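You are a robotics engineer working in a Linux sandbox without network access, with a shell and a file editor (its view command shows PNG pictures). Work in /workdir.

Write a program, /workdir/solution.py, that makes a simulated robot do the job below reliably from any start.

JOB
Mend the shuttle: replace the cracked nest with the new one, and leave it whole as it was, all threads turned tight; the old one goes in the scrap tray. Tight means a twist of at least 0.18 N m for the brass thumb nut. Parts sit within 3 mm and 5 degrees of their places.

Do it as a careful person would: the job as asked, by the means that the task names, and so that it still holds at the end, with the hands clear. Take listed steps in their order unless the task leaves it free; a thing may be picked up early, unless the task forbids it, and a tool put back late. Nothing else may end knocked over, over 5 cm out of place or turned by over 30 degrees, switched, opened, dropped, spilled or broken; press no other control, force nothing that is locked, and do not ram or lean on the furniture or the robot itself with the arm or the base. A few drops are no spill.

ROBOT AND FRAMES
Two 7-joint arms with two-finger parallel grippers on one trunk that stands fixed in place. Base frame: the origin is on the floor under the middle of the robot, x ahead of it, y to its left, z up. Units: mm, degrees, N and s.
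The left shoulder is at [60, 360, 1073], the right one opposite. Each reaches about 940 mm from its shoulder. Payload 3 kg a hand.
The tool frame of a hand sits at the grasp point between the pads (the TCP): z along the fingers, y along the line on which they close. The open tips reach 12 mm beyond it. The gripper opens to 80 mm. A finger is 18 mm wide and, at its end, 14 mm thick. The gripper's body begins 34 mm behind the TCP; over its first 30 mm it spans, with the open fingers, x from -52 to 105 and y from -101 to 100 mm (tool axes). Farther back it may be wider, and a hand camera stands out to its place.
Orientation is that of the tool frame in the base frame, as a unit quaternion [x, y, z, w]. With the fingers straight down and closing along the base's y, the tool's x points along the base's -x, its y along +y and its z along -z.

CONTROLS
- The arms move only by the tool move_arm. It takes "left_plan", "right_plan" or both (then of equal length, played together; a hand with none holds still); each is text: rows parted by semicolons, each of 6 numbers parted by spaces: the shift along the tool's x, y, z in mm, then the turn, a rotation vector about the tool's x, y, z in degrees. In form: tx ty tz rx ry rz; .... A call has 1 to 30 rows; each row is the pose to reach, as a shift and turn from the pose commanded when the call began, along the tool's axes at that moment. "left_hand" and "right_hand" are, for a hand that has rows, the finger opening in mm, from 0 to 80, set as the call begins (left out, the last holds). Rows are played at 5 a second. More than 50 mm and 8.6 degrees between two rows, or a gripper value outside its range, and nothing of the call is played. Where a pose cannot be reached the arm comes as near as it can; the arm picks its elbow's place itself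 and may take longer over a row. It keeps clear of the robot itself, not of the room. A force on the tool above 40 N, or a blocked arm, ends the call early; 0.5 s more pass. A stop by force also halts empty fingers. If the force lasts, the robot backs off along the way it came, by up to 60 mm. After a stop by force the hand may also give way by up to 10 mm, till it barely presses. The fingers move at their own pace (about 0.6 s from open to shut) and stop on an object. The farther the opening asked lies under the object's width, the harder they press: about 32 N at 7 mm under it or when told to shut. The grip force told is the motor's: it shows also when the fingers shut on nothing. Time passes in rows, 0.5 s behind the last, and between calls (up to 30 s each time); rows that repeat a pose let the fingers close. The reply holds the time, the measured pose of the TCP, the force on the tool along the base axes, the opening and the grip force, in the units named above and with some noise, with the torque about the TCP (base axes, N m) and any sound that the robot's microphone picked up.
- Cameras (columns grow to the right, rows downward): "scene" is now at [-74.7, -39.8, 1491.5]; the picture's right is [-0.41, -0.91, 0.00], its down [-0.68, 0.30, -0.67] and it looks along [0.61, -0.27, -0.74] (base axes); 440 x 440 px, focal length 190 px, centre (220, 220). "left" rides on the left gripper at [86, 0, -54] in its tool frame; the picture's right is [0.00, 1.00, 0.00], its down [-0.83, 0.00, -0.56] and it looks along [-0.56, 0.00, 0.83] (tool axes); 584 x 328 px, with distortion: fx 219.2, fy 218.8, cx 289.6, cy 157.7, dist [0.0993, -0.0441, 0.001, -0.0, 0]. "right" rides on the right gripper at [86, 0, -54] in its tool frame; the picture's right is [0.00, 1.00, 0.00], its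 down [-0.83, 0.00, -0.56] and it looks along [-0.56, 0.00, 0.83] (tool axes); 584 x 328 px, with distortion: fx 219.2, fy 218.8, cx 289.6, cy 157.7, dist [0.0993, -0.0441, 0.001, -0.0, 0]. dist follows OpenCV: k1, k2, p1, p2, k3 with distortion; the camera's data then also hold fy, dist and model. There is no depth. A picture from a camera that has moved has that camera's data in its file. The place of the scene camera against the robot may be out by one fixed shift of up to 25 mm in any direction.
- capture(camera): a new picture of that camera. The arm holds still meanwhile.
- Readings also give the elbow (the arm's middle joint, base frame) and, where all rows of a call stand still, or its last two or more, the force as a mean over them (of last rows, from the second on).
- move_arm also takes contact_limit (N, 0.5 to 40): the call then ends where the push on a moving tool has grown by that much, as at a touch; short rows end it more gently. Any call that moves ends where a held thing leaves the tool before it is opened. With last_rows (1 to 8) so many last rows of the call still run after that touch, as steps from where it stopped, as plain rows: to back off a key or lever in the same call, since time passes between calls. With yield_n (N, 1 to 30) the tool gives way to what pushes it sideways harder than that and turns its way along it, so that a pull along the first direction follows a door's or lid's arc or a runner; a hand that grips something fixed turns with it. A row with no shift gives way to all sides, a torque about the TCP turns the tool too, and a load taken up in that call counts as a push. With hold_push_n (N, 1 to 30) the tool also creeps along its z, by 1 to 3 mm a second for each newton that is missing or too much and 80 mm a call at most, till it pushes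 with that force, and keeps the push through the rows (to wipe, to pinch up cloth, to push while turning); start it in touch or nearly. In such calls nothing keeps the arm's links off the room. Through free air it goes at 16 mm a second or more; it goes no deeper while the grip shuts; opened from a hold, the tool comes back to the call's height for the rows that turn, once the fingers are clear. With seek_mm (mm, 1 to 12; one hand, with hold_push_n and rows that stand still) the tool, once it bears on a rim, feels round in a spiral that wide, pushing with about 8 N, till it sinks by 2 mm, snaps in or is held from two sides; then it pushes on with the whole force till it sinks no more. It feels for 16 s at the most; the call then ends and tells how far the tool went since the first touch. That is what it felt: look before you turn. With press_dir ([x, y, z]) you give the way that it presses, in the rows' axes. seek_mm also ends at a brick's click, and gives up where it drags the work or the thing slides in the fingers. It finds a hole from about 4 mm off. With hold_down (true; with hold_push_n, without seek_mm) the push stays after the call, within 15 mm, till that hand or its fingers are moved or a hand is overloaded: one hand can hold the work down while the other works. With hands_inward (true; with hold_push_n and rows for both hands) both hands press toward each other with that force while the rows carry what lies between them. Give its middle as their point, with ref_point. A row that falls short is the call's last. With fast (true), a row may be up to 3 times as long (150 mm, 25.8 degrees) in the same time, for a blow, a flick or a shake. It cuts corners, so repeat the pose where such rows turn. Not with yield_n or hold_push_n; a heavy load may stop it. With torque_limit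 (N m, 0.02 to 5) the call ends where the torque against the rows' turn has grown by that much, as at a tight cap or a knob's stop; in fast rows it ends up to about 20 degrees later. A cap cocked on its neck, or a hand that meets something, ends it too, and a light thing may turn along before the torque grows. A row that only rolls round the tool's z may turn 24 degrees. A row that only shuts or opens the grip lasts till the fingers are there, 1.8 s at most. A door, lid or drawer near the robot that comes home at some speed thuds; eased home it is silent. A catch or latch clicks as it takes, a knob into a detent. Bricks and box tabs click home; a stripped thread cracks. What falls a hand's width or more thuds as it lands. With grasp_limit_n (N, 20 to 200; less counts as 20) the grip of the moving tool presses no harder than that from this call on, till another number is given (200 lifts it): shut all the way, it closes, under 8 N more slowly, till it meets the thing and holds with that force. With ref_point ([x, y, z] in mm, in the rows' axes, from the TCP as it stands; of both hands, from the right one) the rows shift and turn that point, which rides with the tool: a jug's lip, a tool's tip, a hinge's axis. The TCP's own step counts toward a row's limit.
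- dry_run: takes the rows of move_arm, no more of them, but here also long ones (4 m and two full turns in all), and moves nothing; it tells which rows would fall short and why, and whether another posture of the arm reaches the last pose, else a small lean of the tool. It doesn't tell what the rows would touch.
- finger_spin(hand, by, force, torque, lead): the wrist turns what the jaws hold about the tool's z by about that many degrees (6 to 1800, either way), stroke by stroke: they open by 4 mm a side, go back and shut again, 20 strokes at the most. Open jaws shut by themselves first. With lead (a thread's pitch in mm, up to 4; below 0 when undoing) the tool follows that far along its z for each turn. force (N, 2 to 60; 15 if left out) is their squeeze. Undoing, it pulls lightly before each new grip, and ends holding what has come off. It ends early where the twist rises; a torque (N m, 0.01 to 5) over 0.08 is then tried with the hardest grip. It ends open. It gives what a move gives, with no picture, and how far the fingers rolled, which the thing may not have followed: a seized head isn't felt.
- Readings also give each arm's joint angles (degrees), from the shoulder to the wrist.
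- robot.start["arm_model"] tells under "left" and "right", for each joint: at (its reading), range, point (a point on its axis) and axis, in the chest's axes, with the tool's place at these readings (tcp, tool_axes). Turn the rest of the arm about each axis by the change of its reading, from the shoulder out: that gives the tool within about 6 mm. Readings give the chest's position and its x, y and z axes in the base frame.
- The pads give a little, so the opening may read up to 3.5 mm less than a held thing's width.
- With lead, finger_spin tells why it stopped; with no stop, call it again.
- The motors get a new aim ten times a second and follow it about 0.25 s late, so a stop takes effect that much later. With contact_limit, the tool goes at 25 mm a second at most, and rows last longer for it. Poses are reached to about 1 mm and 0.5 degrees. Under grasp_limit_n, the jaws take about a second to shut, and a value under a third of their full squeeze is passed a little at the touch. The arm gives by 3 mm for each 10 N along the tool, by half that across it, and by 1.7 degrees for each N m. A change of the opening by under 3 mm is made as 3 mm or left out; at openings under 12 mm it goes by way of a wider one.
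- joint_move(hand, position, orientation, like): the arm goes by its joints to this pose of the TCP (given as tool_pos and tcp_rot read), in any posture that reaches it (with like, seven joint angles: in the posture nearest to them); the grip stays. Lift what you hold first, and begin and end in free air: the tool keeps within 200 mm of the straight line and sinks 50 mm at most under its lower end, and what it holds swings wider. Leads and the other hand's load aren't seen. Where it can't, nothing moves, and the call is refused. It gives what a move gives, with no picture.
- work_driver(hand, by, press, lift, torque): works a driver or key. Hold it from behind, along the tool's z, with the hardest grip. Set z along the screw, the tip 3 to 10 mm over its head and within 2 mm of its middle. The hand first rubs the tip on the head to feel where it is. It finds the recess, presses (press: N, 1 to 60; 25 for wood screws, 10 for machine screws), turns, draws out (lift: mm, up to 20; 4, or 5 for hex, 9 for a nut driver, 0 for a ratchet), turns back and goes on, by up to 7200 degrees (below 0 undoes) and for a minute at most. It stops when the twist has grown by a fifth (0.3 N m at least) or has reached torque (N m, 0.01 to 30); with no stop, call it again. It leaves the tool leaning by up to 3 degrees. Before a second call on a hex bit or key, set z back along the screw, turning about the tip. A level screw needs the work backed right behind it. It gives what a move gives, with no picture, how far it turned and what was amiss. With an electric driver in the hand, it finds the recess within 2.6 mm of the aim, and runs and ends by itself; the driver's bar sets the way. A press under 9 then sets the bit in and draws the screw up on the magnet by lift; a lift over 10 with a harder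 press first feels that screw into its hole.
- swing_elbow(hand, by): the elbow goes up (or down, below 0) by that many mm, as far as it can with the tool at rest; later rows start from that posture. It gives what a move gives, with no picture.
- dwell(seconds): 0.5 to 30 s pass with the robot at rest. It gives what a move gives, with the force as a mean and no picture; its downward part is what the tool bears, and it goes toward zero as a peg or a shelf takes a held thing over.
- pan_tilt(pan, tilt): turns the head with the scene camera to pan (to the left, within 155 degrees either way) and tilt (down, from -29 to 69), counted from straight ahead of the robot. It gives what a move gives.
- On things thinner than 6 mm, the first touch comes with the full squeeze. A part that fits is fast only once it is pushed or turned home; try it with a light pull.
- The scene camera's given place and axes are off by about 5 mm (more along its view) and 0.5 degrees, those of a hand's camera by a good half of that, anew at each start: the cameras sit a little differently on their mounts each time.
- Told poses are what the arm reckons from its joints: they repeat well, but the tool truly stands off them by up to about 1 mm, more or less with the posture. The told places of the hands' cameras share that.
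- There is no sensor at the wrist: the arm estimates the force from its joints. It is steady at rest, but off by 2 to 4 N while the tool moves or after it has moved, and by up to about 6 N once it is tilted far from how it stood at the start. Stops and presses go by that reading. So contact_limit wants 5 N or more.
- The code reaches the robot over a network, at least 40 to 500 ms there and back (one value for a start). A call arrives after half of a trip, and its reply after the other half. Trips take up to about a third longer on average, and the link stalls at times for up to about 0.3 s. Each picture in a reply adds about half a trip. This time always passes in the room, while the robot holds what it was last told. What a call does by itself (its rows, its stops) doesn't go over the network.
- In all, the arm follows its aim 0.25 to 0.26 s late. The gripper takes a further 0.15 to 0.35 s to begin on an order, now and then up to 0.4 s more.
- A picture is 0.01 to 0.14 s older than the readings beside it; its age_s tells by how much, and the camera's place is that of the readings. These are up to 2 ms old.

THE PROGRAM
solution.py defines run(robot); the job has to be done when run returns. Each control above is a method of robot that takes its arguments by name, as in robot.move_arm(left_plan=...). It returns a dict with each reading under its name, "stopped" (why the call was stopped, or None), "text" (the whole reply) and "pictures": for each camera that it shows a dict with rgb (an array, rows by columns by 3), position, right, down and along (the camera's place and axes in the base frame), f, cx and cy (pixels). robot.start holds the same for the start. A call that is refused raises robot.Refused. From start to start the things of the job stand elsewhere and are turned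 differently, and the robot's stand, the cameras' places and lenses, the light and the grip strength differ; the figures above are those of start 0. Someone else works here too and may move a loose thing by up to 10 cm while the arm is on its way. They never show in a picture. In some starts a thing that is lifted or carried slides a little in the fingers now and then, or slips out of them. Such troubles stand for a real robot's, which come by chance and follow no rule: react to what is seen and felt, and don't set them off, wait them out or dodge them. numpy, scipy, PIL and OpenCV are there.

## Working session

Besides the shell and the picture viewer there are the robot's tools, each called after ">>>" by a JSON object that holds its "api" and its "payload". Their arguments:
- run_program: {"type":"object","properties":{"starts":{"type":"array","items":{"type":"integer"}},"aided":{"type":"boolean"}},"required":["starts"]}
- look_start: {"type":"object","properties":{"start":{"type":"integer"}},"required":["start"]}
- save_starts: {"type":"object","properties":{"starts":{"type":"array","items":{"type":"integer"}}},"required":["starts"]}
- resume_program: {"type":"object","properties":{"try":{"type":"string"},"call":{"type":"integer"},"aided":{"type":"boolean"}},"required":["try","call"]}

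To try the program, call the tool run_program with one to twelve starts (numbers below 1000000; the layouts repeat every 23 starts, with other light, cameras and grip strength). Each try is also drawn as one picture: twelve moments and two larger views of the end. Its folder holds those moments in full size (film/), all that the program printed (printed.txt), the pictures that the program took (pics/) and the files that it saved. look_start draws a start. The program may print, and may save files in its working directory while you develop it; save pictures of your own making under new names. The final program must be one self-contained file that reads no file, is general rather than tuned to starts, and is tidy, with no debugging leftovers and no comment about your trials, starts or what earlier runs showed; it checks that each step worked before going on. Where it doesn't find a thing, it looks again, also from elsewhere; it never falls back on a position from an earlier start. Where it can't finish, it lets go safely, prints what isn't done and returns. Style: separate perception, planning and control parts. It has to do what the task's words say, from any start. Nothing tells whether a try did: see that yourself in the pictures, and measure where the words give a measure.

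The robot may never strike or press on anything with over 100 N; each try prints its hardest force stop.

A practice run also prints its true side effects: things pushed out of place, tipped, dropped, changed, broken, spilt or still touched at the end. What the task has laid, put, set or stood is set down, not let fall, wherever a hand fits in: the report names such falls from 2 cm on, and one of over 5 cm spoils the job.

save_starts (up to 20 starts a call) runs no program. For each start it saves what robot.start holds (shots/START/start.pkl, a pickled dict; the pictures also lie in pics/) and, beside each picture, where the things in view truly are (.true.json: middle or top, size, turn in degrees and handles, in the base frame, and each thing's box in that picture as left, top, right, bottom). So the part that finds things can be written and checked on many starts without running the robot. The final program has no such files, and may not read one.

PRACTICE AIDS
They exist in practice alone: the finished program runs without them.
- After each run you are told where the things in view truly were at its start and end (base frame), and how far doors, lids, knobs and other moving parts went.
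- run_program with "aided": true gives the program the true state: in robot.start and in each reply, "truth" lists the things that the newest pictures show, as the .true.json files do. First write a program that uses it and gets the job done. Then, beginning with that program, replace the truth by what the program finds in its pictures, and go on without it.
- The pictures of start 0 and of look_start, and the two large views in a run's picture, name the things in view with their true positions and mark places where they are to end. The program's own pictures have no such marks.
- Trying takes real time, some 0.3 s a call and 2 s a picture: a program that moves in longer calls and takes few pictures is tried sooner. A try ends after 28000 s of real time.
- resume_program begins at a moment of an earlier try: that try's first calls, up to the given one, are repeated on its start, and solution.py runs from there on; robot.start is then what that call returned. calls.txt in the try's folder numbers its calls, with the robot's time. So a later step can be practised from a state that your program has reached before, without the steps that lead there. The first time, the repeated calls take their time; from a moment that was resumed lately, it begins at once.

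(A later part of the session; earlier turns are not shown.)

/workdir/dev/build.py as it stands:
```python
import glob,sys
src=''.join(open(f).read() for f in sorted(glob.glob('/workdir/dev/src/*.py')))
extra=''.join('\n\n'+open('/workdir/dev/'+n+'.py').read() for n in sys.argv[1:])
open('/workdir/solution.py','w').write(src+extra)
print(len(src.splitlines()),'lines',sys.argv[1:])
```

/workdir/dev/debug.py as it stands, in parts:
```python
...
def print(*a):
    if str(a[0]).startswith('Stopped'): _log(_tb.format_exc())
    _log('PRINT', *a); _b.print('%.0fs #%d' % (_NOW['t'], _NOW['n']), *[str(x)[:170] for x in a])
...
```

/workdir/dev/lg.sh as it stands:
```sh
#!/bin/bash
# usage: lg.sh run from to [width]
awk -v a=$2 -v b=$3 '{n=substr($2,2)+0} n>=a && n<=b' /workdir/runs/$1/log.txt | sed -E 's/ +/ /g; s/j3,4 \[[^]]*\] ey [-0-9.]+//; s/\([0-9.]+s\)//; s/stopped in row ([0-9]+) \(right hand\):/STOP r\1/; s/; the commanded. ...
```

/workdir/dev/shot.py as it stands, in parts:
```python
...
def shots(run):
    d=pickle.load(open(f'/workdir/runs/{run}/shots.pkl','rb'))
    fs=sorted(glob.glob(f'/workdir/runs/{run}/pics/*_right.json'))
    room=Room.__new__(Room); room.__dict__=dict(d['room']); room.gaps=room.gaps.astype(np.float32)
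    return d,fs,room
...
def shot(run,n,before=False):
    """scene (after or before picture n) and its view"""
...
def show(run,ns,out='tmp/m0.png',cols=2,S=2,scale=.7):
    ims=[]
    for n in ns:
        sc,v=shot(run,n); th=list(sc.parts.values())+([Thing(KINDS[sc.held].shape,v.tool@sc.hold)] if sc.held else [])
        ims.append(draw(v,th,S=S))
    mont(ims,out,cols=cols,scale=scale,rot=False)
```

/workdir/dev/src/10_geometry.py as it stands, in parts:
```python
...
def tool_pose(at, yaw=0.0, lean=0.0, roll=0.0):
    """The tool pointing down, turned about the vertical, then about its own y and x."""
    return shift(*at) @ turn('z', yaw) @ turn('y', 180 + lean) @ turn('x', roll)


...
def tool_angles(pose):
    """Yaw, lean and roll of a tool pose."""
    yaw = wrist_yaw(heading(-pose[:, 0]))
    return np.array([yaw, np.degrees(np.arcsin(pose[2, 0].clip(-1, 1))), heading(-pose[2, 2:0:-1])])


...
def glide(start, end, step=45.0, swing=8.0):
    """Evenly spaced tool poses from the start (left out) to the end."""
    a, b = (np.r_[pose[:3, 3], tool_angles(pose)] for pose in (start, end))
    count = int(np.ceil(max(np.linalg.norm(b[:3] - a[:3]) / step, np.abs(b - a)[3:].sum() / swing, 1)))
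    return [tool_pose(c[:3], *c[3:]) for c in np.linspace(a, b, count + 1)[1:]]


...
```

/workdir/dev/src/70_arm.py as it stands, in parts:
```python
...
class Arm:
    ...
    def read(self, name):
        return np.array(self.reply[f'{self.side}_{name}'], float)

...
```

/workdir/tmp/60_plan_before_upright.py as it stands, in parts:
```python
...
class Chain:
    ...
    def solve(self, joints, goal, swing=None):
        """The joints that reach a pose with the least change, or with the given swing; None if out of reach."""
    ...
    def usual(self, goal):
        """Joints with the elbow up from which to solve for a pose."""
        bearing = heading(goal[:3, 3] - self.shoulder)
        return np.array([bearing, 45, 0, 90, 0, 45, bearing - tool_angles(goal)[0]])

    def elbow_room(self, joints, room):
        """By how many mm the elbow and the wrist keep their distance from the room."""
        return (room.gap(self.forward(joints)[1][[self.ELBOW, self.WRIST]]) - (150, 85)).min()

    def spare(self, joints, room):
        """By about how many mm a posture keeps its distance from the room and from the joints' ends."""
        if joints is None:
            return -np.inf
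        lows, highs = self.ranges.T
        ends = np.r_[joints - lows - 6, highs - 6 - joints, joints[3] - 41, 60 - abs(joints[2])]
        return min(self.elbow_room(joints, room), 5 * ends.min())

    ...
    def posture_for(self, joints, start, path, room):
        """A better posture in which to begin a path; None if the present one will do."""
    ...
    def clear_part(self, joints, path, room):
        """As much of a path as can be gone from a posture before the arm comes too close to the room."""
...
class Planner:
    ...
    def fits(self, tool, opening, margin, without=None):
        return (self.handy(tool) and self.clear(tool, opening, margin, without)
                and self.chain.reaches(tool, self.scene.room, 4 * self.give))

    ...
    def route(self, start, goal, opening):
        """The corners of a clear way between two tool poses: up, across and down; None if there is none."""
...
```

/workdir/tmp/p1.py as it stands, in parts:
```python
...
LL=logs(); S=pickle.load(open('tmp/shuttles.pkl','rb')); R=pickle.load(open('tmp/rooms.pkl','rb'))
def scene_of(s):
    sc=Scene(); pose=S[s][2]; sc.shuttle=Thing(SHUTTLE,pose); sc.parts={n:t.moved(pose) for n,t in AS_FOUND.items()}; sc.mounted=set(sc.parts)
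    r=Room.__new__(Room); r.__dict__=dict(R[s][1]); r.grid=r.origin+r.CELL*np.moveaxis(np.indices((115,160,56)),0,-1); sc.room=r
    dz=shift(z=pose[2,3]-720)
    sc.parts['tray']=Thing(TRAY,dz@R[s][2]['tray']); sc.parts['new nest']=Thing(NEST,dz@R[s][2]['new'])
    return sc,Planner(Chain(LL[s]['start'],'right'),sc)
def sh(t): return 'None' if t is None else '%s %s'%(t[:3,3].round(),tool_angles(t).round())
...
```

```bash
cd /workdir; python tmp/t71.py 1 60 old | cut -c1-200 | grep -v '^ok' ; echo; python tmp/t71.py 1 60 new | cut -c1-200 | grep -v '^ok'
```

```text
WOUND 0 [ 732. -279.  847.] [165. -22.  -0.] -> [ 611. -338.  847.] [148.  46.  -0.] ['J(8>-3|12)', 12] [  -1.   51.    8.   72.    1.   78. -160.] [  70.   49.  -59.  144.    0.  -20. -117.] worst 5
WOUND 0 [640. -77. 816.] [106.  32.  -0.] -> [ 640. -366.  797.] [ -9. -31.  -0.] [39] [ 35.  43.  -2.  95. -35.  58. -50.] [  1.  34.   6. 133.  33. -20. -20.] worst 15
WOUND 0 [ 724. -334.  831.] [-113.   12.   -0.] -> [ 776. -249.  803.] [ 18. -39.  -0.] [24] [ 35.  46. -39. 101.  53.  48.  81.] [ -5.  49.  16. 107.  10. -13. -27.] worst 27
WOUND 1 [ 855. -190.  809.] [ 32. -40.  -0.] -> [ 695. -157.  794.] [193.  34.  -0.] [42] [ 25.  60. -15.  75.  76.  20. -78.] [  27.   43.  -12.  118.  -14.  -15. -158.] worst 58
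WOUND 1 [ 801. -270.  816.] [ 9. -0. -0.] -> [ 758. -295.  842.] [ -9. -39.  -0.] [9] [ 20.  56. -18.  73.  19.  54. -11.] [ 27.  43. -16. 112.  33. -11.  -7.] worst 80
WOUND 3 [ 846. -190.  802.] [ 85. -30.  -0.] -> [ 746. -155.  813.] [181.  48.  -0.] [23] [ 10.  69.  -5.  52.  41.  60. -99.] [  49.   56.  -36.  111.   -8.  -23. -135.] worst 21
WOUND 3 [ 618. -380.  837.] [174.  40.  -0.] -> [ 634. -439.  799.] [186. -30.  -0.] [12] [ -15.   25.   10.  122. -156.    8.  -27.] [   8.   72.  -35.   52. -148.  -75.  -22.] worst -238
WOUND 4 [662. -79. 807.] [166.  13.  -0.] -> [ 612. -388.  834.] [ -3. -24.  -0.] [27] [  17.   39.    8.  107.  -29.   27. -118.] [  3.  24.   2. 137.  45.  -6. -38.] worst 84
WOUND 4 [ 625. -309.  796.] [-88. -37.  -0.] -> [ 663. -242.  843.] [ 62. -46.  -0.] [21] [ 63.  51. -50. 117.   2.  38. 107.] [ 31.  65. -50.  96. -72. -75.  50.] worst -239
WOUND 6 [700. -57. 819.] [ 34. -22.  -0.] -> [ 688. -109.  797.] [ 27. -33.  -0.] [4] [ 41.  43. -14. 103.  40.  16. -39.] [ 16.  44.  14. 110.  56. -10. -61.] worst 86
WOUND 6 [ 615. -408.  813.] [145.  40.  -0.] -> [ 778. -383.  828.] [ -1. -47.  -0.] ['J(4>-7|12)', 31] [ -10.   26.    5.  128. -117.   22.  -40.] [-21.  51.  28. 108.  30. -28. -44.] worst -7
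WOUND 6 [ 756. -395.  791.] [-82.  -0.  -0.] -> [ 704. -451.  791.] [152.  38.  -0.] [36] [ 25.  54. -34.  88.  37.  49.  59.] [ 33.  56. -51. 115. -53. -22. -85.] worst 23
WOUND 6 [ 742. -439.  803.] [75. 37. -0.] -> [ 778. -204.  798.] [ 37. -43.  -0.] [18] [  7.  52.  -7.  82. -33.  63. -54.] [-21.  58.  37. 104.  11.  -9. -56.] worst 17
WOUND 6 [ 660. -343.  845.] [34. -0. -0.] -> [ 836. -459.  799.] [-13. -45.  -0.] [15] [ 16.  29. -14. 116.  11.  37. -40.] [ -3.  59.   3.  87.  44. -15. -37.] worst 61
WOUND 9 [ 851. -440.  808.] [-66. -35.  -0.] -> [ 676. -224.  821.] [-14. -35.  -0.] [14] [ 20.  65. -31.  71.  -9.  37.  80.] [ 50.  42. -40. 125. -31. -10.  69.] worst 86
WOUND 10 [ 638. -244.  845.] [194.  37.  -0.] -> [ 634. -197.  806.] [160.  51.  -0.] ['J(12>-23|46)', 8] [  -0.   29.   13.  138.    9.  -23. -194.] [  75.   59.  -46.  130.   32.  -20. -138.] worst 
WOUND 10 [ 879. -402.  838.] [191.   7.  -0.] -> [ 617. -228.  814.] [197.  34.  -0.] [16] [  -2.   68.   -2.   46.    5.   59. -197.] [  -2.   32.   17.  138.   12.  -24. -200.] worst 9
STUCK 11 [ 700. -359.  791.] [179.  33.  -0.] -> [ 825. -243.  818.] [171.  -0.  -0.] at [ 716. -345.  794.] [178.  29.  -0.] [  -6.   41.   -1.  111.  -67.   -3. -116.] ['J(-4>-28|74)', 1]
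WOUND 11 [ 674. -151.  826.] [106.  -0.  -0.] -> [ 689. -157.  808.] [179.  33.  -0.] [15] [ 21.  36.  -2. 104.   2.  39. -89.] [  40.   42.  -29.  115.  -48.   -8. -106.] worst 97
WOUND 11 [740. -70. 803.] [-113.   11.   -0.] -> [ 677. -344.  839.] [173.  28.  -0.] [39] [ 51.  60. -39.  82.  56.  50. 105.] [   8.   30.  -12.  127.  -35.   -4. -137.] worst 43
WOUND 11 [ 677. -380.  803.] [-89. -37.  -0.] -> [ 699. -325.  812.] [ 57. -25.  -0.] [13, 'J(0>-24|77)', 8] [ 52.  55. -50. 109.   6.  39.  99.] [   5.   61.  -21.   68. -126.  -53.   84.] worst -129
STUCK 11 [ 821. -260.  804.] [179.  45.  -0.] -> [ 765. -456.  850.] [-118.   -0.   -0.] at [ 781. -352.  837.] [179.  45.  -0.] [  -8.   46.    4.   88. -139.   -1.  -46.] ['J(10>-13|24)', 5]
WOUND 12 [ 693. -123.  830.] [ 6. -0. -0.] -> [ 700. -247.  838.] [  8. -43.  -0.] ['J(-18>-42|24)', 7] [ 37.  42. -19.  97.  18.  44.   4.] [  47.   42.  -33.  108.  139.    9. -115.] worst 84
WOUND 12 [ 789. -174.  849.] [80. -0. -0.] -> [ 664. -336.  792.] [ 17. -40.  -0.] ['J(-6>-18|12)', 16] [ 19.  52.  -6.  72.   6.  56. -69.] [   2.   35.    3.  113.  139.   11. -151.] worst 29
WOUND 12 [ 670. -381.  796.] [147.  14.  -0.] -> [ 741. -396.  809.] [161.  46.  -0.] ['J(4>-7|18)', 7] [  -8.   34.    5.  119.  -32.   18. -122.] [  35.   56.  -43.  117.  -17.  -25. -122.] worst 8
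WOUND 17 [ 649. -363.  815.] [117.  -0.  -0.] -> [ 621. -345.  837.] [157.  34.  -0.] [11] [  -0.   30.   -0.  118.    0.   32. -117.] [ 52.  39. -56. 136. -50. -17. -93.] worst 18
WOUND 17 [ 762. -207.  824.] [ 48. -41.  -0.] -> [ 656. -336.  798.] [-17. -38.  -0.] ['J(-11>-23|12)', 10] [  22.   43.  -12.   99.   88.   28. -110.] [  44.   47.  -34.  108.  151.   -1. -108.] wors
WOUND 17 [ 646. -339.  823.] [-14.  -0.  -0.] -> [ 646. -262.  818.] [  9. -35.  -0.] [9] [ 25.  31. -22. 118.  20.  34.   2.] [ -0.  34.  14. 134.  19. -23. -20.] worst 20
STUCK 17 [ 860. -268.  808.] [180.  43.  -0.] -> [ 873. -362.  817.] [-13. -42.  -0.] at [ 676. -289.  808.] [180.  43.  -0.] [ -15.   36.   19.  113. -146.   14.  -41.] [9]
WOUND 19 [662. -98. 805.] [-99.  -0.  -0.] -> [ 758. -326.  844.] [  5. -47.  -0.] [20] [ 57.  48. -37. 100.  39.  45. 100.] [  9.  43. -12. 116. -19. -27.  20.] worst -1
WOUND 19 [ 726. -210.  817.] [132.   9.  -0.] -> [ 795. -205.  832.] [162.  51.  -0.] [10] [  11.   41.    3.   99.  -17.   37. -106.] [ 48.  59. -49.  94. -66.  -3. -62.] worst 56
WOUND 19 [ 656. -126.  828.] [109.  41.  -0.] -> [ 645. -364.  813.] [161.  38.  -0.] [12] [ 32.  41.  -1.  97. -46.  61. -48.] [  10.   31.  -14.  117. -130.    6.  -32.] worst 47
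Counter({'ok1': 682, 'odd': 41, 'WOUND': 29, 'ok2': 6, 'STUCK': 3})

WOUND 0 [ 732. -279.  847.] [165. -22.  -0.] -> [ 611. -338.  847.] [148.  46.  -0.] ['J(8>-3|12)', 12] [  -1.   51.    8.   72.    1.   78. -160.] [  70.   49.  -59.  144.    0.  -20. -117.] worst 5
WOUND 0 [640. -77. 816.] [106.  32.  -0.] -> [ 640. -366.  797.] [ -9. -31.  -0.] [26] [ 35.  43.  -2.  95. -35.  58. -50.] [  8.  34.  -4. 135.  15. -19.  -2.] worst 41
WOUND 0 [ 724. -334.  831.] [-113.   12.   -0.] -> [ 776. -249.  803.] [ 18. -39.  -0.] [25] [ 35.  46. -39. 101.  53.  48.  81.] [ -6.  50.  24. 102.  47. -12. -64.] worst 32
WOUND 1 [ 855. -190.  809.] [ 32. -40.  -0.] -> [ 695. -157.  794.] [193.  34.  -0.] [39] [ 25.  60. -15.  75.  76.  20. -78.] [  22.   43.   -1.  118.   14.  -15. -187.] worst 58
WOUND 1 [ 801. -270.  816.] [ 9. -0. -0.] -> [ 758. -295.  842.] [ -9. -39.  -0.] [9] [ 20.  56. -18.  73.  19.  54. -11.] [ 27.  43. -16. 112.  33. -11.  -7.] worst 80
STUCK 1 [ 721. -370.  844.] [166.  31.  -0.] -> [ 726. -315.  805.] [-104.   34.   -0.] at [ 721. -370.  844.] [166.  31.  -0.] [   0.   34.   -7.  115.  -58.    1. -112.] []
WOUND 3 [ 846. -190.  802.] [ 85. -30.  -0.] -> [ 746. -155.  813.] [181.  48.  -0.] ['J(-5>18|24)', 27] [ 10.  65.  -6.  54.  41.  61. -98.] [  56.   63.  -51.  107.  -34.  -25. -101.] worst -24
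WOUND 3 [ 618. -380.  837.] [174.  40.  -0.] -> [ 634. -439.  799.] [186. -30.  -0.] [12] [ -15.   25.   10.  122. -156.    8.  -27.] [   8.   72.  -35.   52. -148.  -75.  -22.] worst -238
WOUND 4 [662. -79. 807.] [166.  13.  -0.] -> [ 612. -388.  834.] [ -3. -24.  -0.] [28] [  17.   39.    8.  107.  -29.   27. -118.] [ -0.  23.   3. 139.  30.  -7. -25.] worst 80
STUCK 4 [ 783. -457.  808.] [163.  45.  -0.] -> [725. -53. 842.] [102.  18.  -0.] at [ 783. -457.  808.] [163.  37.  -0.] [ -8.  48.  -7.  95. -76.  -2. -98.] ['J(-7>4|12)', 1]
WOUND 4 [ 664. -308.  817.] [155.  -0.  -0.] -> [ 657. -103.  830.] [ 48. -44.  -0.] [22] [  -1.   32.    6.  114.   -6.   34. -146.] [-26.  55.  57. 121.  39. -19. -89.] worst 12
WOUND 6 [700. -57. 819.] [ 34. -22.  -0.] -> [ 688. -109.  797.] [ 27. -33.  -0.] [4] [ 41.  43. -14. 103.  40.  16. -39.] [ 16.  44.  14. 110.  56. -10. -61.] worst 86
WOUND 6 [ 615. -408.  813.] [145.  40.  -0.] -> [ 778. -383.  828.] [ -1. -47.  -0.] ['J(4>-19|24)', 34] [ -10.   26.    5.  128. -117.   22.  -40.] [ -9.  47.  10. 111.  10. -25. -15.] worst 4
WOUND 6 [ 756. -395.  791.] [-82.  -0.  -0.] -> [ 704. -451.  791.] [152.  38.  -0.] [37] [ 25.  54. -34.  88.  37.  49.  59.] [  26.   49.  -38.  121.  -20.  -18. -123.] worst 16
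WOUND 6 [ 742. -439.  803.] [75. 37. -0.] -> [ 778. -204.  798.] [ 37. -43.  -0.] [18] [  7.  52.  -7.  82. -33.  63. -54.] [-21.  58.  37. 104.  11.  -9. -56.] worst 17
WOUND 6 [ 660. -343.  845.] [34. -0. -0.] -> [ 836. -459.  799.] [-13. -45.  -0.] [15] [ 16.  29. -14. 116.  11.  37. -40.] [ -3.  59.   3.  87.  44. -15. -37.] worst 61
WOUND 9 [ 851. -440.  808.] [-66. -35.  -0.] -> [ 676. -224.  821.] [-14. -35.  -0.] [14] [ 20.  65. -31.  71.  -9.  37.  80.] [ 50.  42. -40. 125. -31. -10.  69.] worst 86
WOUND 9 [ 711. -243.  829.] [-82.  -0.  -0.] -> [ 778. -182.  805.] [163.  51.  -0.] [40] [ 40.  44. -34.  99.  33.  46.  73.] [ 57.  67. -54.  99. -41.  -9. -77.] worst 28
WOUND 10 [ 638. -244.  845.] [194.  37.  -0.] -> [ 634. -197.  806.] [160.  51.  -0.] ['J(12>-23|46)', 8] [  -0.   29.   13.  138.    9.  -23. -194.] [  75.   59.  -46.  130.   32.  -20. -138.] worst 
WOUND 10 [ 801. -365.  819.] [-35. -35.  -0.] -> [ 830. -311.  835.] [159.  50.  -0.] ['J(-25>-37|45)', 40] [ 22.  49. -26.  98. -26.  10.  69.] [ 38.  61. -46.  95. -38.  -8. -94.] worst 26
WOUND 10 [ 879. -402.  838.] [191.   7.  -0.] -> [ 617. -228.  814.] [197.  34.  -0.] [16] [  -2.   68.   -2.   46.    5.   59. -197.] [  -2.   32.   17.  138.   12.  -24. -200.] worst 9
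STUCK 11 [ 700. -359.  791.] [179.  33.  -0.] -> [ 825. -243.  818.] [171.  -0.  -0.] at [ 716. -345.  794.] [178.  29.  -0.] [  -6.   41.   -1.  111.  -67.   -3. -116.] ['J(-4>-28|74)', 1]
WOUND 11 [ 674. -151.  826.] [106.  -0.  -0.] -> [ 689. -157.  808.] [179.  33.  -0.] [17] [ 21.  36.  -2. 104.   2.  39. -89.] [  42.   42.  -29.  117.  -33.   -9. -120.] worst 77
WOUND 11 [740. -70. 803.] [-113.   11.   -0.] -> [ 677. -344.  839.] [173.  28.  -0.] [44] [ 51.  60. -39.  82.  56.  50. 105.] [  14.   30.  -12.  129.   -3.   -6. -165.] worst 39
WOUND 11 [ 662. -147.  842.] [ 52. -14.  -0.] -> [ 869. -388.  805.] [-13. -44.  -0.] [26] [ 31.  31. -11. 115.  30.  26. -57.] [ 17.  64. -19.  80.  46.  -4. -18.] worst 97
WOUND 12 [ 693. -123.  830.] [ 6. -0. -0.] -> [ 700. -247.  838.] [  8. -43.  -0.] ['J(-18>-42|24)', 7] [ 37.  42. -19.  97.  18.  44.   4.] [  47.   42.  -33.  108.  139.    9. -115.] worst 84
WOUND 12 [ 789. -174.  849.] [80. -0. -0.] -> [ 664. -336.  792.] [ 17. -40.  -0.] ['J(-6>-18|12)', 20] [ 19.  52.  -6.  72.   6.  56. -69.] [   7.   35.   -2.  114.  137.   12. -146.] worst 30
WOUND 12 [ 670. -381.  796.] [147.  14.  -0.] -> [ 741. -396.  809.] [161.  46.  -0.] ['J(4>-7|18)', 7] [  -8.   34.    5.  119.  -32.   18. -122.] [  35.   56.  -43.  117.  -17.  -25. -122.] worst 8
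WOUND 17 [ 649. -363.  815.] [117.  -0.  -0.] -> [ 621. -345.  837.] [157.  34.  -0.] [11] [  -0.   30.   -0.  118.    0.   32. -117.] [ 52.  39. -56. 136. -50. -17. -93.] worst 18
WOUND 17 [ 762. -207.  824.] [ 48. -41.  -0.] -> [ 656. -336.  798.] [-17. -38.  -0.] [23] [  22.   43.  -12.   99.   88.   28. -110.] [ 53.  51. -41. 113. 133.   4. -83.] worst 64
WOUND 17 [ 646. -339.  823.] [-14.  -0.  -0.] -> [ 646. -262.  818.] [  9. -35.  -0.] [9] [ 25.  31. -22. 118.  20.  34.   2.] [ -0.  34.  14. 134.  19. -23. -20.] worst 20
WOUND 19 [ 631. -385.  840.] [-50.  -2.  -0.] -> [ 884. -170.  818.] [193.  48.  -0.] [45] [ 27.  28. -28. 123.  21.  33.  33.] [  11.   66.   -2.   72.  -28.   -6. -153.] worst 25
WOUND 19 [662. -98. 805.] [-99.  -0.  -0.] -> [ 758. -326.  844.] [  5. -47.  -0.] ['J(-36>-48|13)', 21] [ 57.  48. -37. 100.  39.  45. 100.] [  26.   43.  -20.   98.  139.    8. -126.] worst 59
WOUND 19 [737. -93. 836.] [83. 35. -0.] -> [ 733. -413.  809.] [147.  43.  -0.] ['J(-5>-29|24)', 29] [ 32.  69.  -6.  45. -23.  89. -50.] [  38.   53.  -41.  118.    3.  -12. -131.] worst 30
WOUND 19 [ 726. -210.  817.] [132.   9.  -0.] -> [ 795. -205.  832.] [162.  51.  -0.] [10] [  11.   41.    3.   99.  -17.   37. -106.] [ 48.  59. -49.  94. -66.  -3. -62.] worst 56
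WOUND 19 [ 656. -126.  828.] [109.  41.  -0.] -> [ 645. -364.  813.] [161.  38.  -0.] [12] [ 32.  41.  -1.  97. -46.  61. -48.] [  10.   31.  -14.  117. -130.    6.  -32.] worst 47
Counter({'ok1': 679, 'odd': 43, 'WOUND': 33, 'ok2': 5, 'STUCK': 3})
```

```bash
cd /workdir; cat > tmp/t72.py <<'E'
# wrist winding on chains of leaning travels
exec(open('/workdir/tmp/p1.py').read().split("if __name__")[0])
import multiprocessing as mp
if sys.argv[3]!='new': exec(open('/workdir/tmp/'+sys.argv[3]).read())
def one(job):
    s,seed=job; rng=np.random.default_rng(seed); sc,pl=scene_of(s); ch=pl.chain; room=sc.room
    def pose(lean):
        while True:
            t=tool_pose((rng.uniform(610,900),rng.uniform(-room.wall[3]+70,-50),rng.uniform(790,850)),rng.uniform(-120,200) if lean else rng.uniform(-100,120),lean*rng.uniform(-50,52))
            if pl.fits(t,50,5): return t
    P=[pose(0),pose(1),pose(1),pose(0)]; a=P[0]
    sw=0.17*tool_angles(a)[0]-20; j0=ch.solve(ch.usual(a),a,sw)
    j=max((ch.solve(j0,a,sw+m) for m in (0,-15,15,-30)),key=lambda q:min(0,ch.spare(q,room)))
    txt='%d '%s; lo,hi=ch.ranges.T; ends=99; elbow=99
    for a,b in itertools.pairwise(P):
        corners=pl.route(a,b,50); txt+='\n    %s -> %s '%(sh(a),sh(b))
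        if corners is None: return 'noroute',txt
        path=[]
        for p,q in itertools.pairwise(corners):
            if not np.allclose(p,q): path+=[p]+glide(p,q,22)
        j=ch.solve(j,corners[0]); aim=corners[0]; path=path[1:]+[b]; out=[]
        if j is None: return 'nosolve',txt
        while path:
            p=ch.posture_for(j,aim,path,room)
            if p is not None: out.append('J(%d>%d|%d)'%(j[2],p[2],np.abs(p-j).max())); j=p
            part=ch.clear_part(j,path,room)
            if not part: return 'STUCK',txt+'at %s %s %s'%(sh(aim),j.round(),out)
            for t in part:
                q=ch.solve(j,t); j=j if q is None else q; ends=min(ends,(j-lo).min(),(hi-j).min()); elbow=min(elbow,ch.elbow_room(j,room))
            aim=part[-1]; path=path[len(part):]; out.append(len(part))
        txt+='%s %s ends %d elbow %d'%(out,j.round(),ends,elbow)
    return 'WOUND' if abs(j[4])>100 or j[5]<0 else 'ENDS' if ends<-2 else 'ok',txt
if __name__=='__main__':
    jobs=[(s,int(sys.argv[1])+1000*s+k) for s in LL for k in range(int(sys.argv[2]))]; cnt=collections.Counter()
    with mp.Pool(2) as P:
        for r,t in P.imap(one,jobs):
            cnt[r]+=1
            if r!='ok': print(r,t,flush=True)
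    print(cnt)
E
python tmp/t72.py 1 60 60_plan_before_upright.py > tmp/t72_old.txt; tail -1 tmp/t72_old.txt;  python tmp/t72.py 1 60 new > tmp/t72_new.txt; cut -c1-200 tmp/t72_new.txt
```

```text
Counter({'ok': 699, 'STUCK': 14, 'WOUND': 4, 'nosolve': 2, 'ENDS': 1})
ENDS 1 
    [ 618. -233.  824.] [-97.  -0.  -0.] -> [ 768. -131.  834.] [181.  42.  -0.] [43] [  39.   50.  -30.  100.  -42.   -8. -110.] ends 25 elbow 83
    [ 768. -131.  834.] [181.  42.  -0.] -> [ 659. -377.  793.] [ -1. -45.  -0.] ['J(-29>6|50)', 40] [ -1.  42.  -0. 132.  -1. -40.   1.] ends -6 elbow 16
    [ 659. -377.  793.] [ -1. -45.  -0.] -> [ 612. -263.  837.] [-98.  -0.  -0.] [21] [ 27.  25. -17. 125.  13.  32.  99.] ends -6 elbow 16
STUCK 17 
    [ 769. -213.  806.] [23. -0. -0.] -> [640. -91. 804.] [-42. -36.  -0.] [16] [ 80.  57. -51. 113.  12.  23.  77.] ends 41 elbow 99
    [640. -91. 804.] [-42. -36.  -0.] -> [ 830. -426.  830.] [ -2. -37.  -0.] at [ 819. -407.  829.] [ -5. -37.  -0.] [ -5.  48.  -1.  99. -19.  -4.  18.] [17]
STUCK 17 
    [ 613. -199.  803.] [78. -0. -0.] -> [790. -61. 838.] [ 35. -50.  -0.] [13] [ -3.  61.  41.  89.  45. -16. -81.] ends 17 elbow 65
    [790. -61. 838.] [ 35. -50.  -0.] -> [ 632. -187.  798.] [ 48. -46.  -0.] at [ 664. -162.  812.] [ 45. -47.  -0.] [-14.  47.  20. 121. -47. -27.  -0.] ['J(40>16|84)', 8]
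Counter({'ok': 717, 'STUCK': 2, 'ENDS': 1})
```

```bash
cd /workdir; dev/lg.sh 048_start167 120 215 200 | grep -v 'in_hand\| m1 \| m2 ' | head -90
```

```text
 260.4 #122 . observe shuttle 0.82 [ 769.8 -293.1 719.6] h90.2 t0.0, green 0.90, brass 0.93  ERR new nest [ 0.3 2.1 -0.9] ERR first nut [-0.5 2.3 0.2] ERR second nut [-0.8 1.8 -1. ] ERR old nest [ 0. 
 260.4 #122 SET_DOWN
 265.3 #124 m10 -> [ 733.7 -111.6 817.8] [15.3 0.1 0.2] w 39.7 g 43.9 F [-0.9, -0.3, -1.7] Tz 0.05  
 265.3 #124 INJECT old nest 10 17 [ 733.7 -111.6 817.8]
 270.9 #128 PRINT Trouble: the old nest slipped out of the fingers
 270.9 #128 BACK_OFF
 272.0 #129 HUNT old nest
 273.4 #130 m3 hand=80.0 -> [677.4 -92.9 869.2] [-0.1 -0.2 -0.1] w 80.0 g 0.0 F [-0.6, -0.3, -1.1] Tz -0.09  
 273.4 #131 . anywhere olive 0.86 [733.3 -17.6 743.3] h-8.8 t90.0 
 273.4 #131 . observe orange 0.85, green 0.98, brass 0.96 ERR first nut [-0.5 2.3 0.2] 
 273.4 #131 . anywhere olive 0.86 [733.3 -17.6 743.3] h-8.8 t90.0 
 273.4 #131 . anywhere olive 0.72 [743.1 -16.3 738.4] h164.8 t88.8 
 273.4 #131 EXAMINE old nest
 278.5 #132 m3 -> [711.1 -18.8 849.4] [-0.1 -0.1 -0.1] w 80.0 g 0.1 F [-1.3, 1.9, -0.5] Tz 0.06  
 278.5 #133 . anywhere olive 0.92 [732.8 -17.7 743.3] h171.1 t90.0 
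 278.5 #133 . observe orange 0.88  ERR first nut [-0.5 2.3 0.2] 
 282.6 #134 m8 -> [721.1 -36.4 849.6] [55. -0. -0.] w 80.0 g 0.2 F [-0.6, 0.6, 0.1] Tz -0.09  
 282.6 #135 . anywhere olive 0.85 [733.2 -17.3 743.3] h171.1 t90.0 
 282.6 #135 . observe orange 0.92 ERR first nut [-0.5 2.3 0.2] 
 287.5 #136 m15 -> [719.6 0.9 849.2] [-54.8 -0.1 0.4] w 80.0 g 0.0 F [-0.5, -0.8, -0.8] Tz -0.02  
 287.5 #137 . anywhere olive 0.93 [732.5 -18.2 743.3] h171.2 t90.0 
 287.5 #137 . observe orange 0.94, brass 0.93  ERR first nut [-0.5 2.3 0.2] ERR second nut [-0.5 -1.4 -1. ] 
 287.5 #137 . anywhere olive 0.90 [732.7 -17.7 743.3] h-8.8 t90.0 
 287.5 #137 . identify old nest [732.7 -17.7 743.3] h-8.8 t90.0 
 287.5 #137 FIT new nest
 287.5 #137 PICK_UP new nest
 287.5 #137 . grasp new nest [ 662.2 -350.7 734.1] [17.1 -0. 0. ] off [0. 0. 3.] op 57 
 293.0 #138 m11 hand=57.0 -> [ 662.3 -350.5 788.6] [17. -0.1 -0.2] w 57.0 g 0.1 F [0.4, 0.6, 0.1] Tz -0.06  
 293.0 #139 . observe green 0.92, brass 0.91, brass 0.95  ERR new nest [ 0.7 1.4 -0.9] ERR first nut [-1.8 1.9 0.2] ERR old nest [-1.3 1.3 -0.7] 
 293.0 #139 . grasp new nest [ 661.7 -350.6 734.1] [16.9 -0. 0. ] off [0. 0. 3.] op 57 
 297.3 #142 . observe green 0.91, brass 0.86  ERR new nest [ 1. 1.4 -0.9] ERR first nut [-1.8 1.9 0.2] ERR old nest [-1.3 1.3 -0.7] 
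 302.7 #145 . observe brass 0.94, brass 0.92  ERR first nut [-1.5 1.7 0.2] ERR old nest [-1.3 1.3 -0.7] ERR new nest [-0.1 1.4 -0.4] 
 307.2 #147 m9 -> [ 759.2 -299.1 805. ] [82.6 -0.1 0.4] w 39.7 g 44.3 F [-0.5, -0.7, -1.0] Tz -0.01  
 307.2 #147 INJECT new nest 9 13 [ 759.2 -299.1 805. ]
 312.4 #151 PRINT Trouble: the new nest slipped out of the fingers
 312.4 #151 BACK_OFF
 314.0 #152 HUNT new nest
 317.3 #153 m13 hand=80.0 -> [ 717.7 -293.3 869.4] [-0.2 0.1 -0.1] w 80.0 g 0.0 F [-0.5, -0.9, 0.1] Tz -0.1  
 317.3 #154 . anywhere green 0.94 [ 882.4 -299.5 731.1] h89.9 t180.0 
 317.3 #154 . observe orange 0.97, brass 0.94, brass 0.81  ERR first nut [-0.8 2. 0.2] ERR old nest [-1.3 1.3 -0.7] 
 317.3 #154 . anywhere green 0.94 [ 882.4 -299.5 731.1] h89.9 t180.0 
 317.3 #154 . anywhere green 0.94 [ 882. -299.5 731.6] h89.7 t179.6 
 317.3 #154 EXAMINE new nest
 326.8 #155 m5 -> [ 851.4 -299.1 849.2] [-0.1 0. -0. ] w 80.0 g 0.0 F [-1.6, -0.2, -0.3] Tz 0.01  
 326.8 #156 . anywhere green 0.94 [ 882.3 -299.6 731.1] h89.7 t180.0 
 326.8 #156 . observe  ERR first nut [-0.8 2. 0.2] ERR old nest [-1.3 1.3 -0.7] 
 330.1 #157 m7 -> [ 859.1 -319.1 849.8] [40.1 -0.1 0. ] w 80.0 g 0.1 F [-1.4, 2.1, 0.1] Tz 0.19  
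 330.1 #158 . anywhere olive 0.00 None 
 330.1 #158 . anywhere green 0.94 [ 882.3 -299.5 731.1] h89.8 t180.0 
 330.1 #158 . observe orange 0.99, olive 0.39  ERR first nut [-0.8 2. 0.2] ERR old nest [-1.3 1.3 -0.7] 
 335.4 #159 m15 -> [ 839.8 -238.5 849.7] [-54.9 -15.1 -0.2] w 80.0 g 0.1 F [-1.2, 1.3, 1.0] Tz -0.04  
 335.4 #160 . anywhere green 0.94 [ 882. -300.4 731.1] h89.7 t180.0 
 335.4 #160 . observe brass 0.89  ERR first nut [-0.3 1.7 0.2] ERR old nest [-1.3 1.3 -0.7] 
 335.4 #160 . anywhere green 0.92 [ 882. -299.7 731.1] h89.8 t180.0 
 335.4 #160 . identify new nest [ 882. -299.7 731.1] h89.8 t180.0 
 335.4 #160 FIT new nest
 335.4 #160 PICK_UP new nest
 335.4 #160 . grasp None 
 335.4 #160 . grasp None 
 335.4 #160 . grasp None 
 335.4 #160 . grasp None 
 335.4 #160 PUSH_FREE new nest
 335.4 #160 PRINT Trouble: there seems to be no room to grasp the new nest
 335.4 #160 BACK_OFF
 335.4 #160 HUNT new nest
 362.5 #161 m10 hand=80.0 -> [ 829.6 -300.5 869. ] [ 0.2 -0.1 -0.2] w 80.0 g 0.0 F [0.3, 1.2, 0.0] Tz -0.08  
 362.5 #162 . anywhere green 0.93 [ 882.1 -299.5 731.1] h89.7 t180.0 
 362.5 #162 . observe brass 0.94  ERR first nut [-0.1 1.9 0.2] ERR old nest [-1.3 1.3 -0.7] 
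 362.5 #162 . anywhere green 0.93 [ 882.1 -299.5 731.1] h89.7 t180.0 
 362.5 #162 . anywhere green 0.94 [ 881.9 -299.5 731.5] h90.1 t179.2 
 362.5 #162 EXAMINE new nest
 367.1 #164 . anywhere green 0.93 [ 882.2 -299.6 731.1] h89.8 t180.0 
 367.1 #164 . observe  ERR first nut [-0.1 1.9 0.2] ERR old nest [-1.3 1.3 -0.7] 
 370.4 #165 m7 -> [ 858.9 -318.6 849.7] [39.9 0.4 0.2] w 80.0 g 0.0 F [-1.1, 0.6, -0.1] Tz -0.02  
 370.4 #166 . anywhere green 0.93 [ 882. -299.4 731.1] h89.8 t180.0 
 370.4 #166 . observe orange 0.99  ERR first nut [-0.1 1.9 0.2] ERR old nest [-1.3 1.3 -0.7] 
 375.3 #167 m15 -> [ 839.7 -239.3 849.7] [-54.9 -14.9 -0.1] w 80.0 g 0.1 F [-0.3, 0.3, -0.1] Tz -0.17  
 375.3 #168 . anywhere green 0.94 [ 881.8 -300.5 731.1] h89.7 t180.0 
 375.3 #168 . observe brass 0.88  ERR first nut [-0.5 2. 0.2] ERR old nest [-1.3 1.3 -0.7] 
 375.3 #168 . anywhere green 0.91 [ 881.8 -299.7 731.1] h89.8 t180.0 
 375.3 #168 . identify new nest [ 881.8 -299.7 731.1] h89.8 t180.0 
 375.3 #168 FIT new nest
 375.3 #168 PICK_UP new nest
 375.3 #168 . grasp None 
 375.3 #168 . grasp None 
 375.3 #168 . grasp None 
 375.3 #168 . grasp None 
 375.3 #168 PUSH_FREE new nest
 375.3 #168 PRINT Trouble: there seems to be no room to grasp the new nest
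 375.3 #168 BACK_OFF
```

```bash
cd /workdir; python - <<'E'
exec(open('/workdir/dev/shot.py').read())
d,fs,room=shots('048_start167')
ns=[s['n'] for s in d['shots']]
print(ns)
k=[n for n in ns if 150<=n<=170][:4]
show('048_start167',k)
E
```

```text
[11, 14, 52, 61, 63, 65, 67, 69, 107, 109, 114, 116, 119, 122, 131, 133, 135, 137, 139, 142, 145, 154, 156, 158, 160, 162, 164, 166, 168, 170, 172, 174, 176]
```

View /workdir/tmp/m0.png

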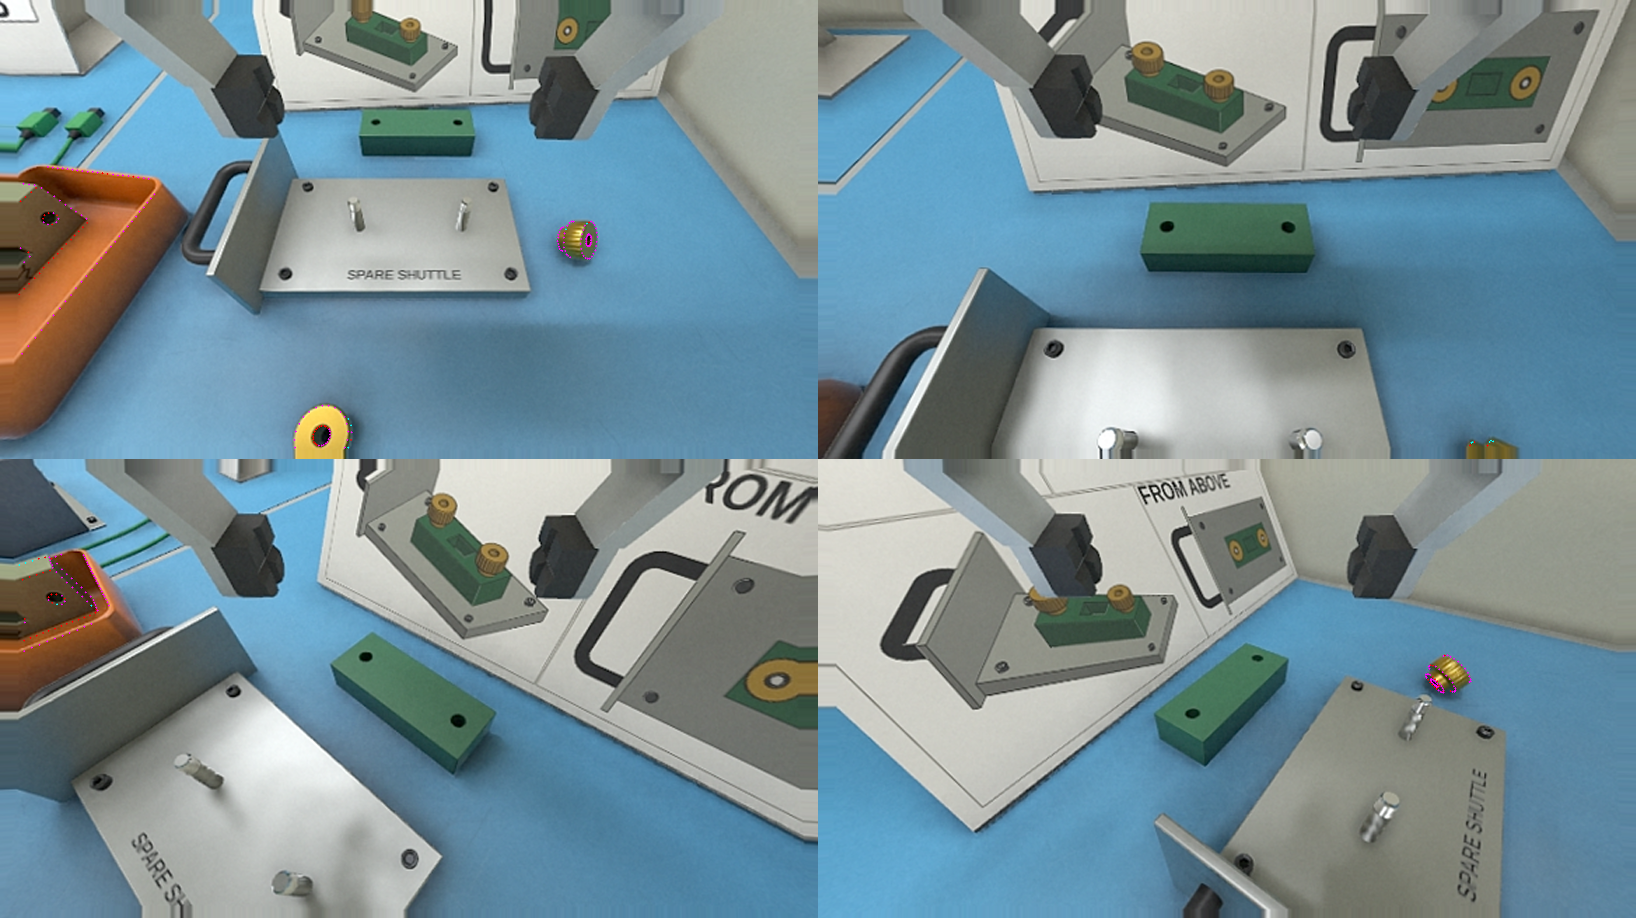

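```bash
cd /workdir; awk 'length>120' dev/src/*.py; python dev/build.py debug inject
```

```text
2066 lines ['debug', 'inject']
```

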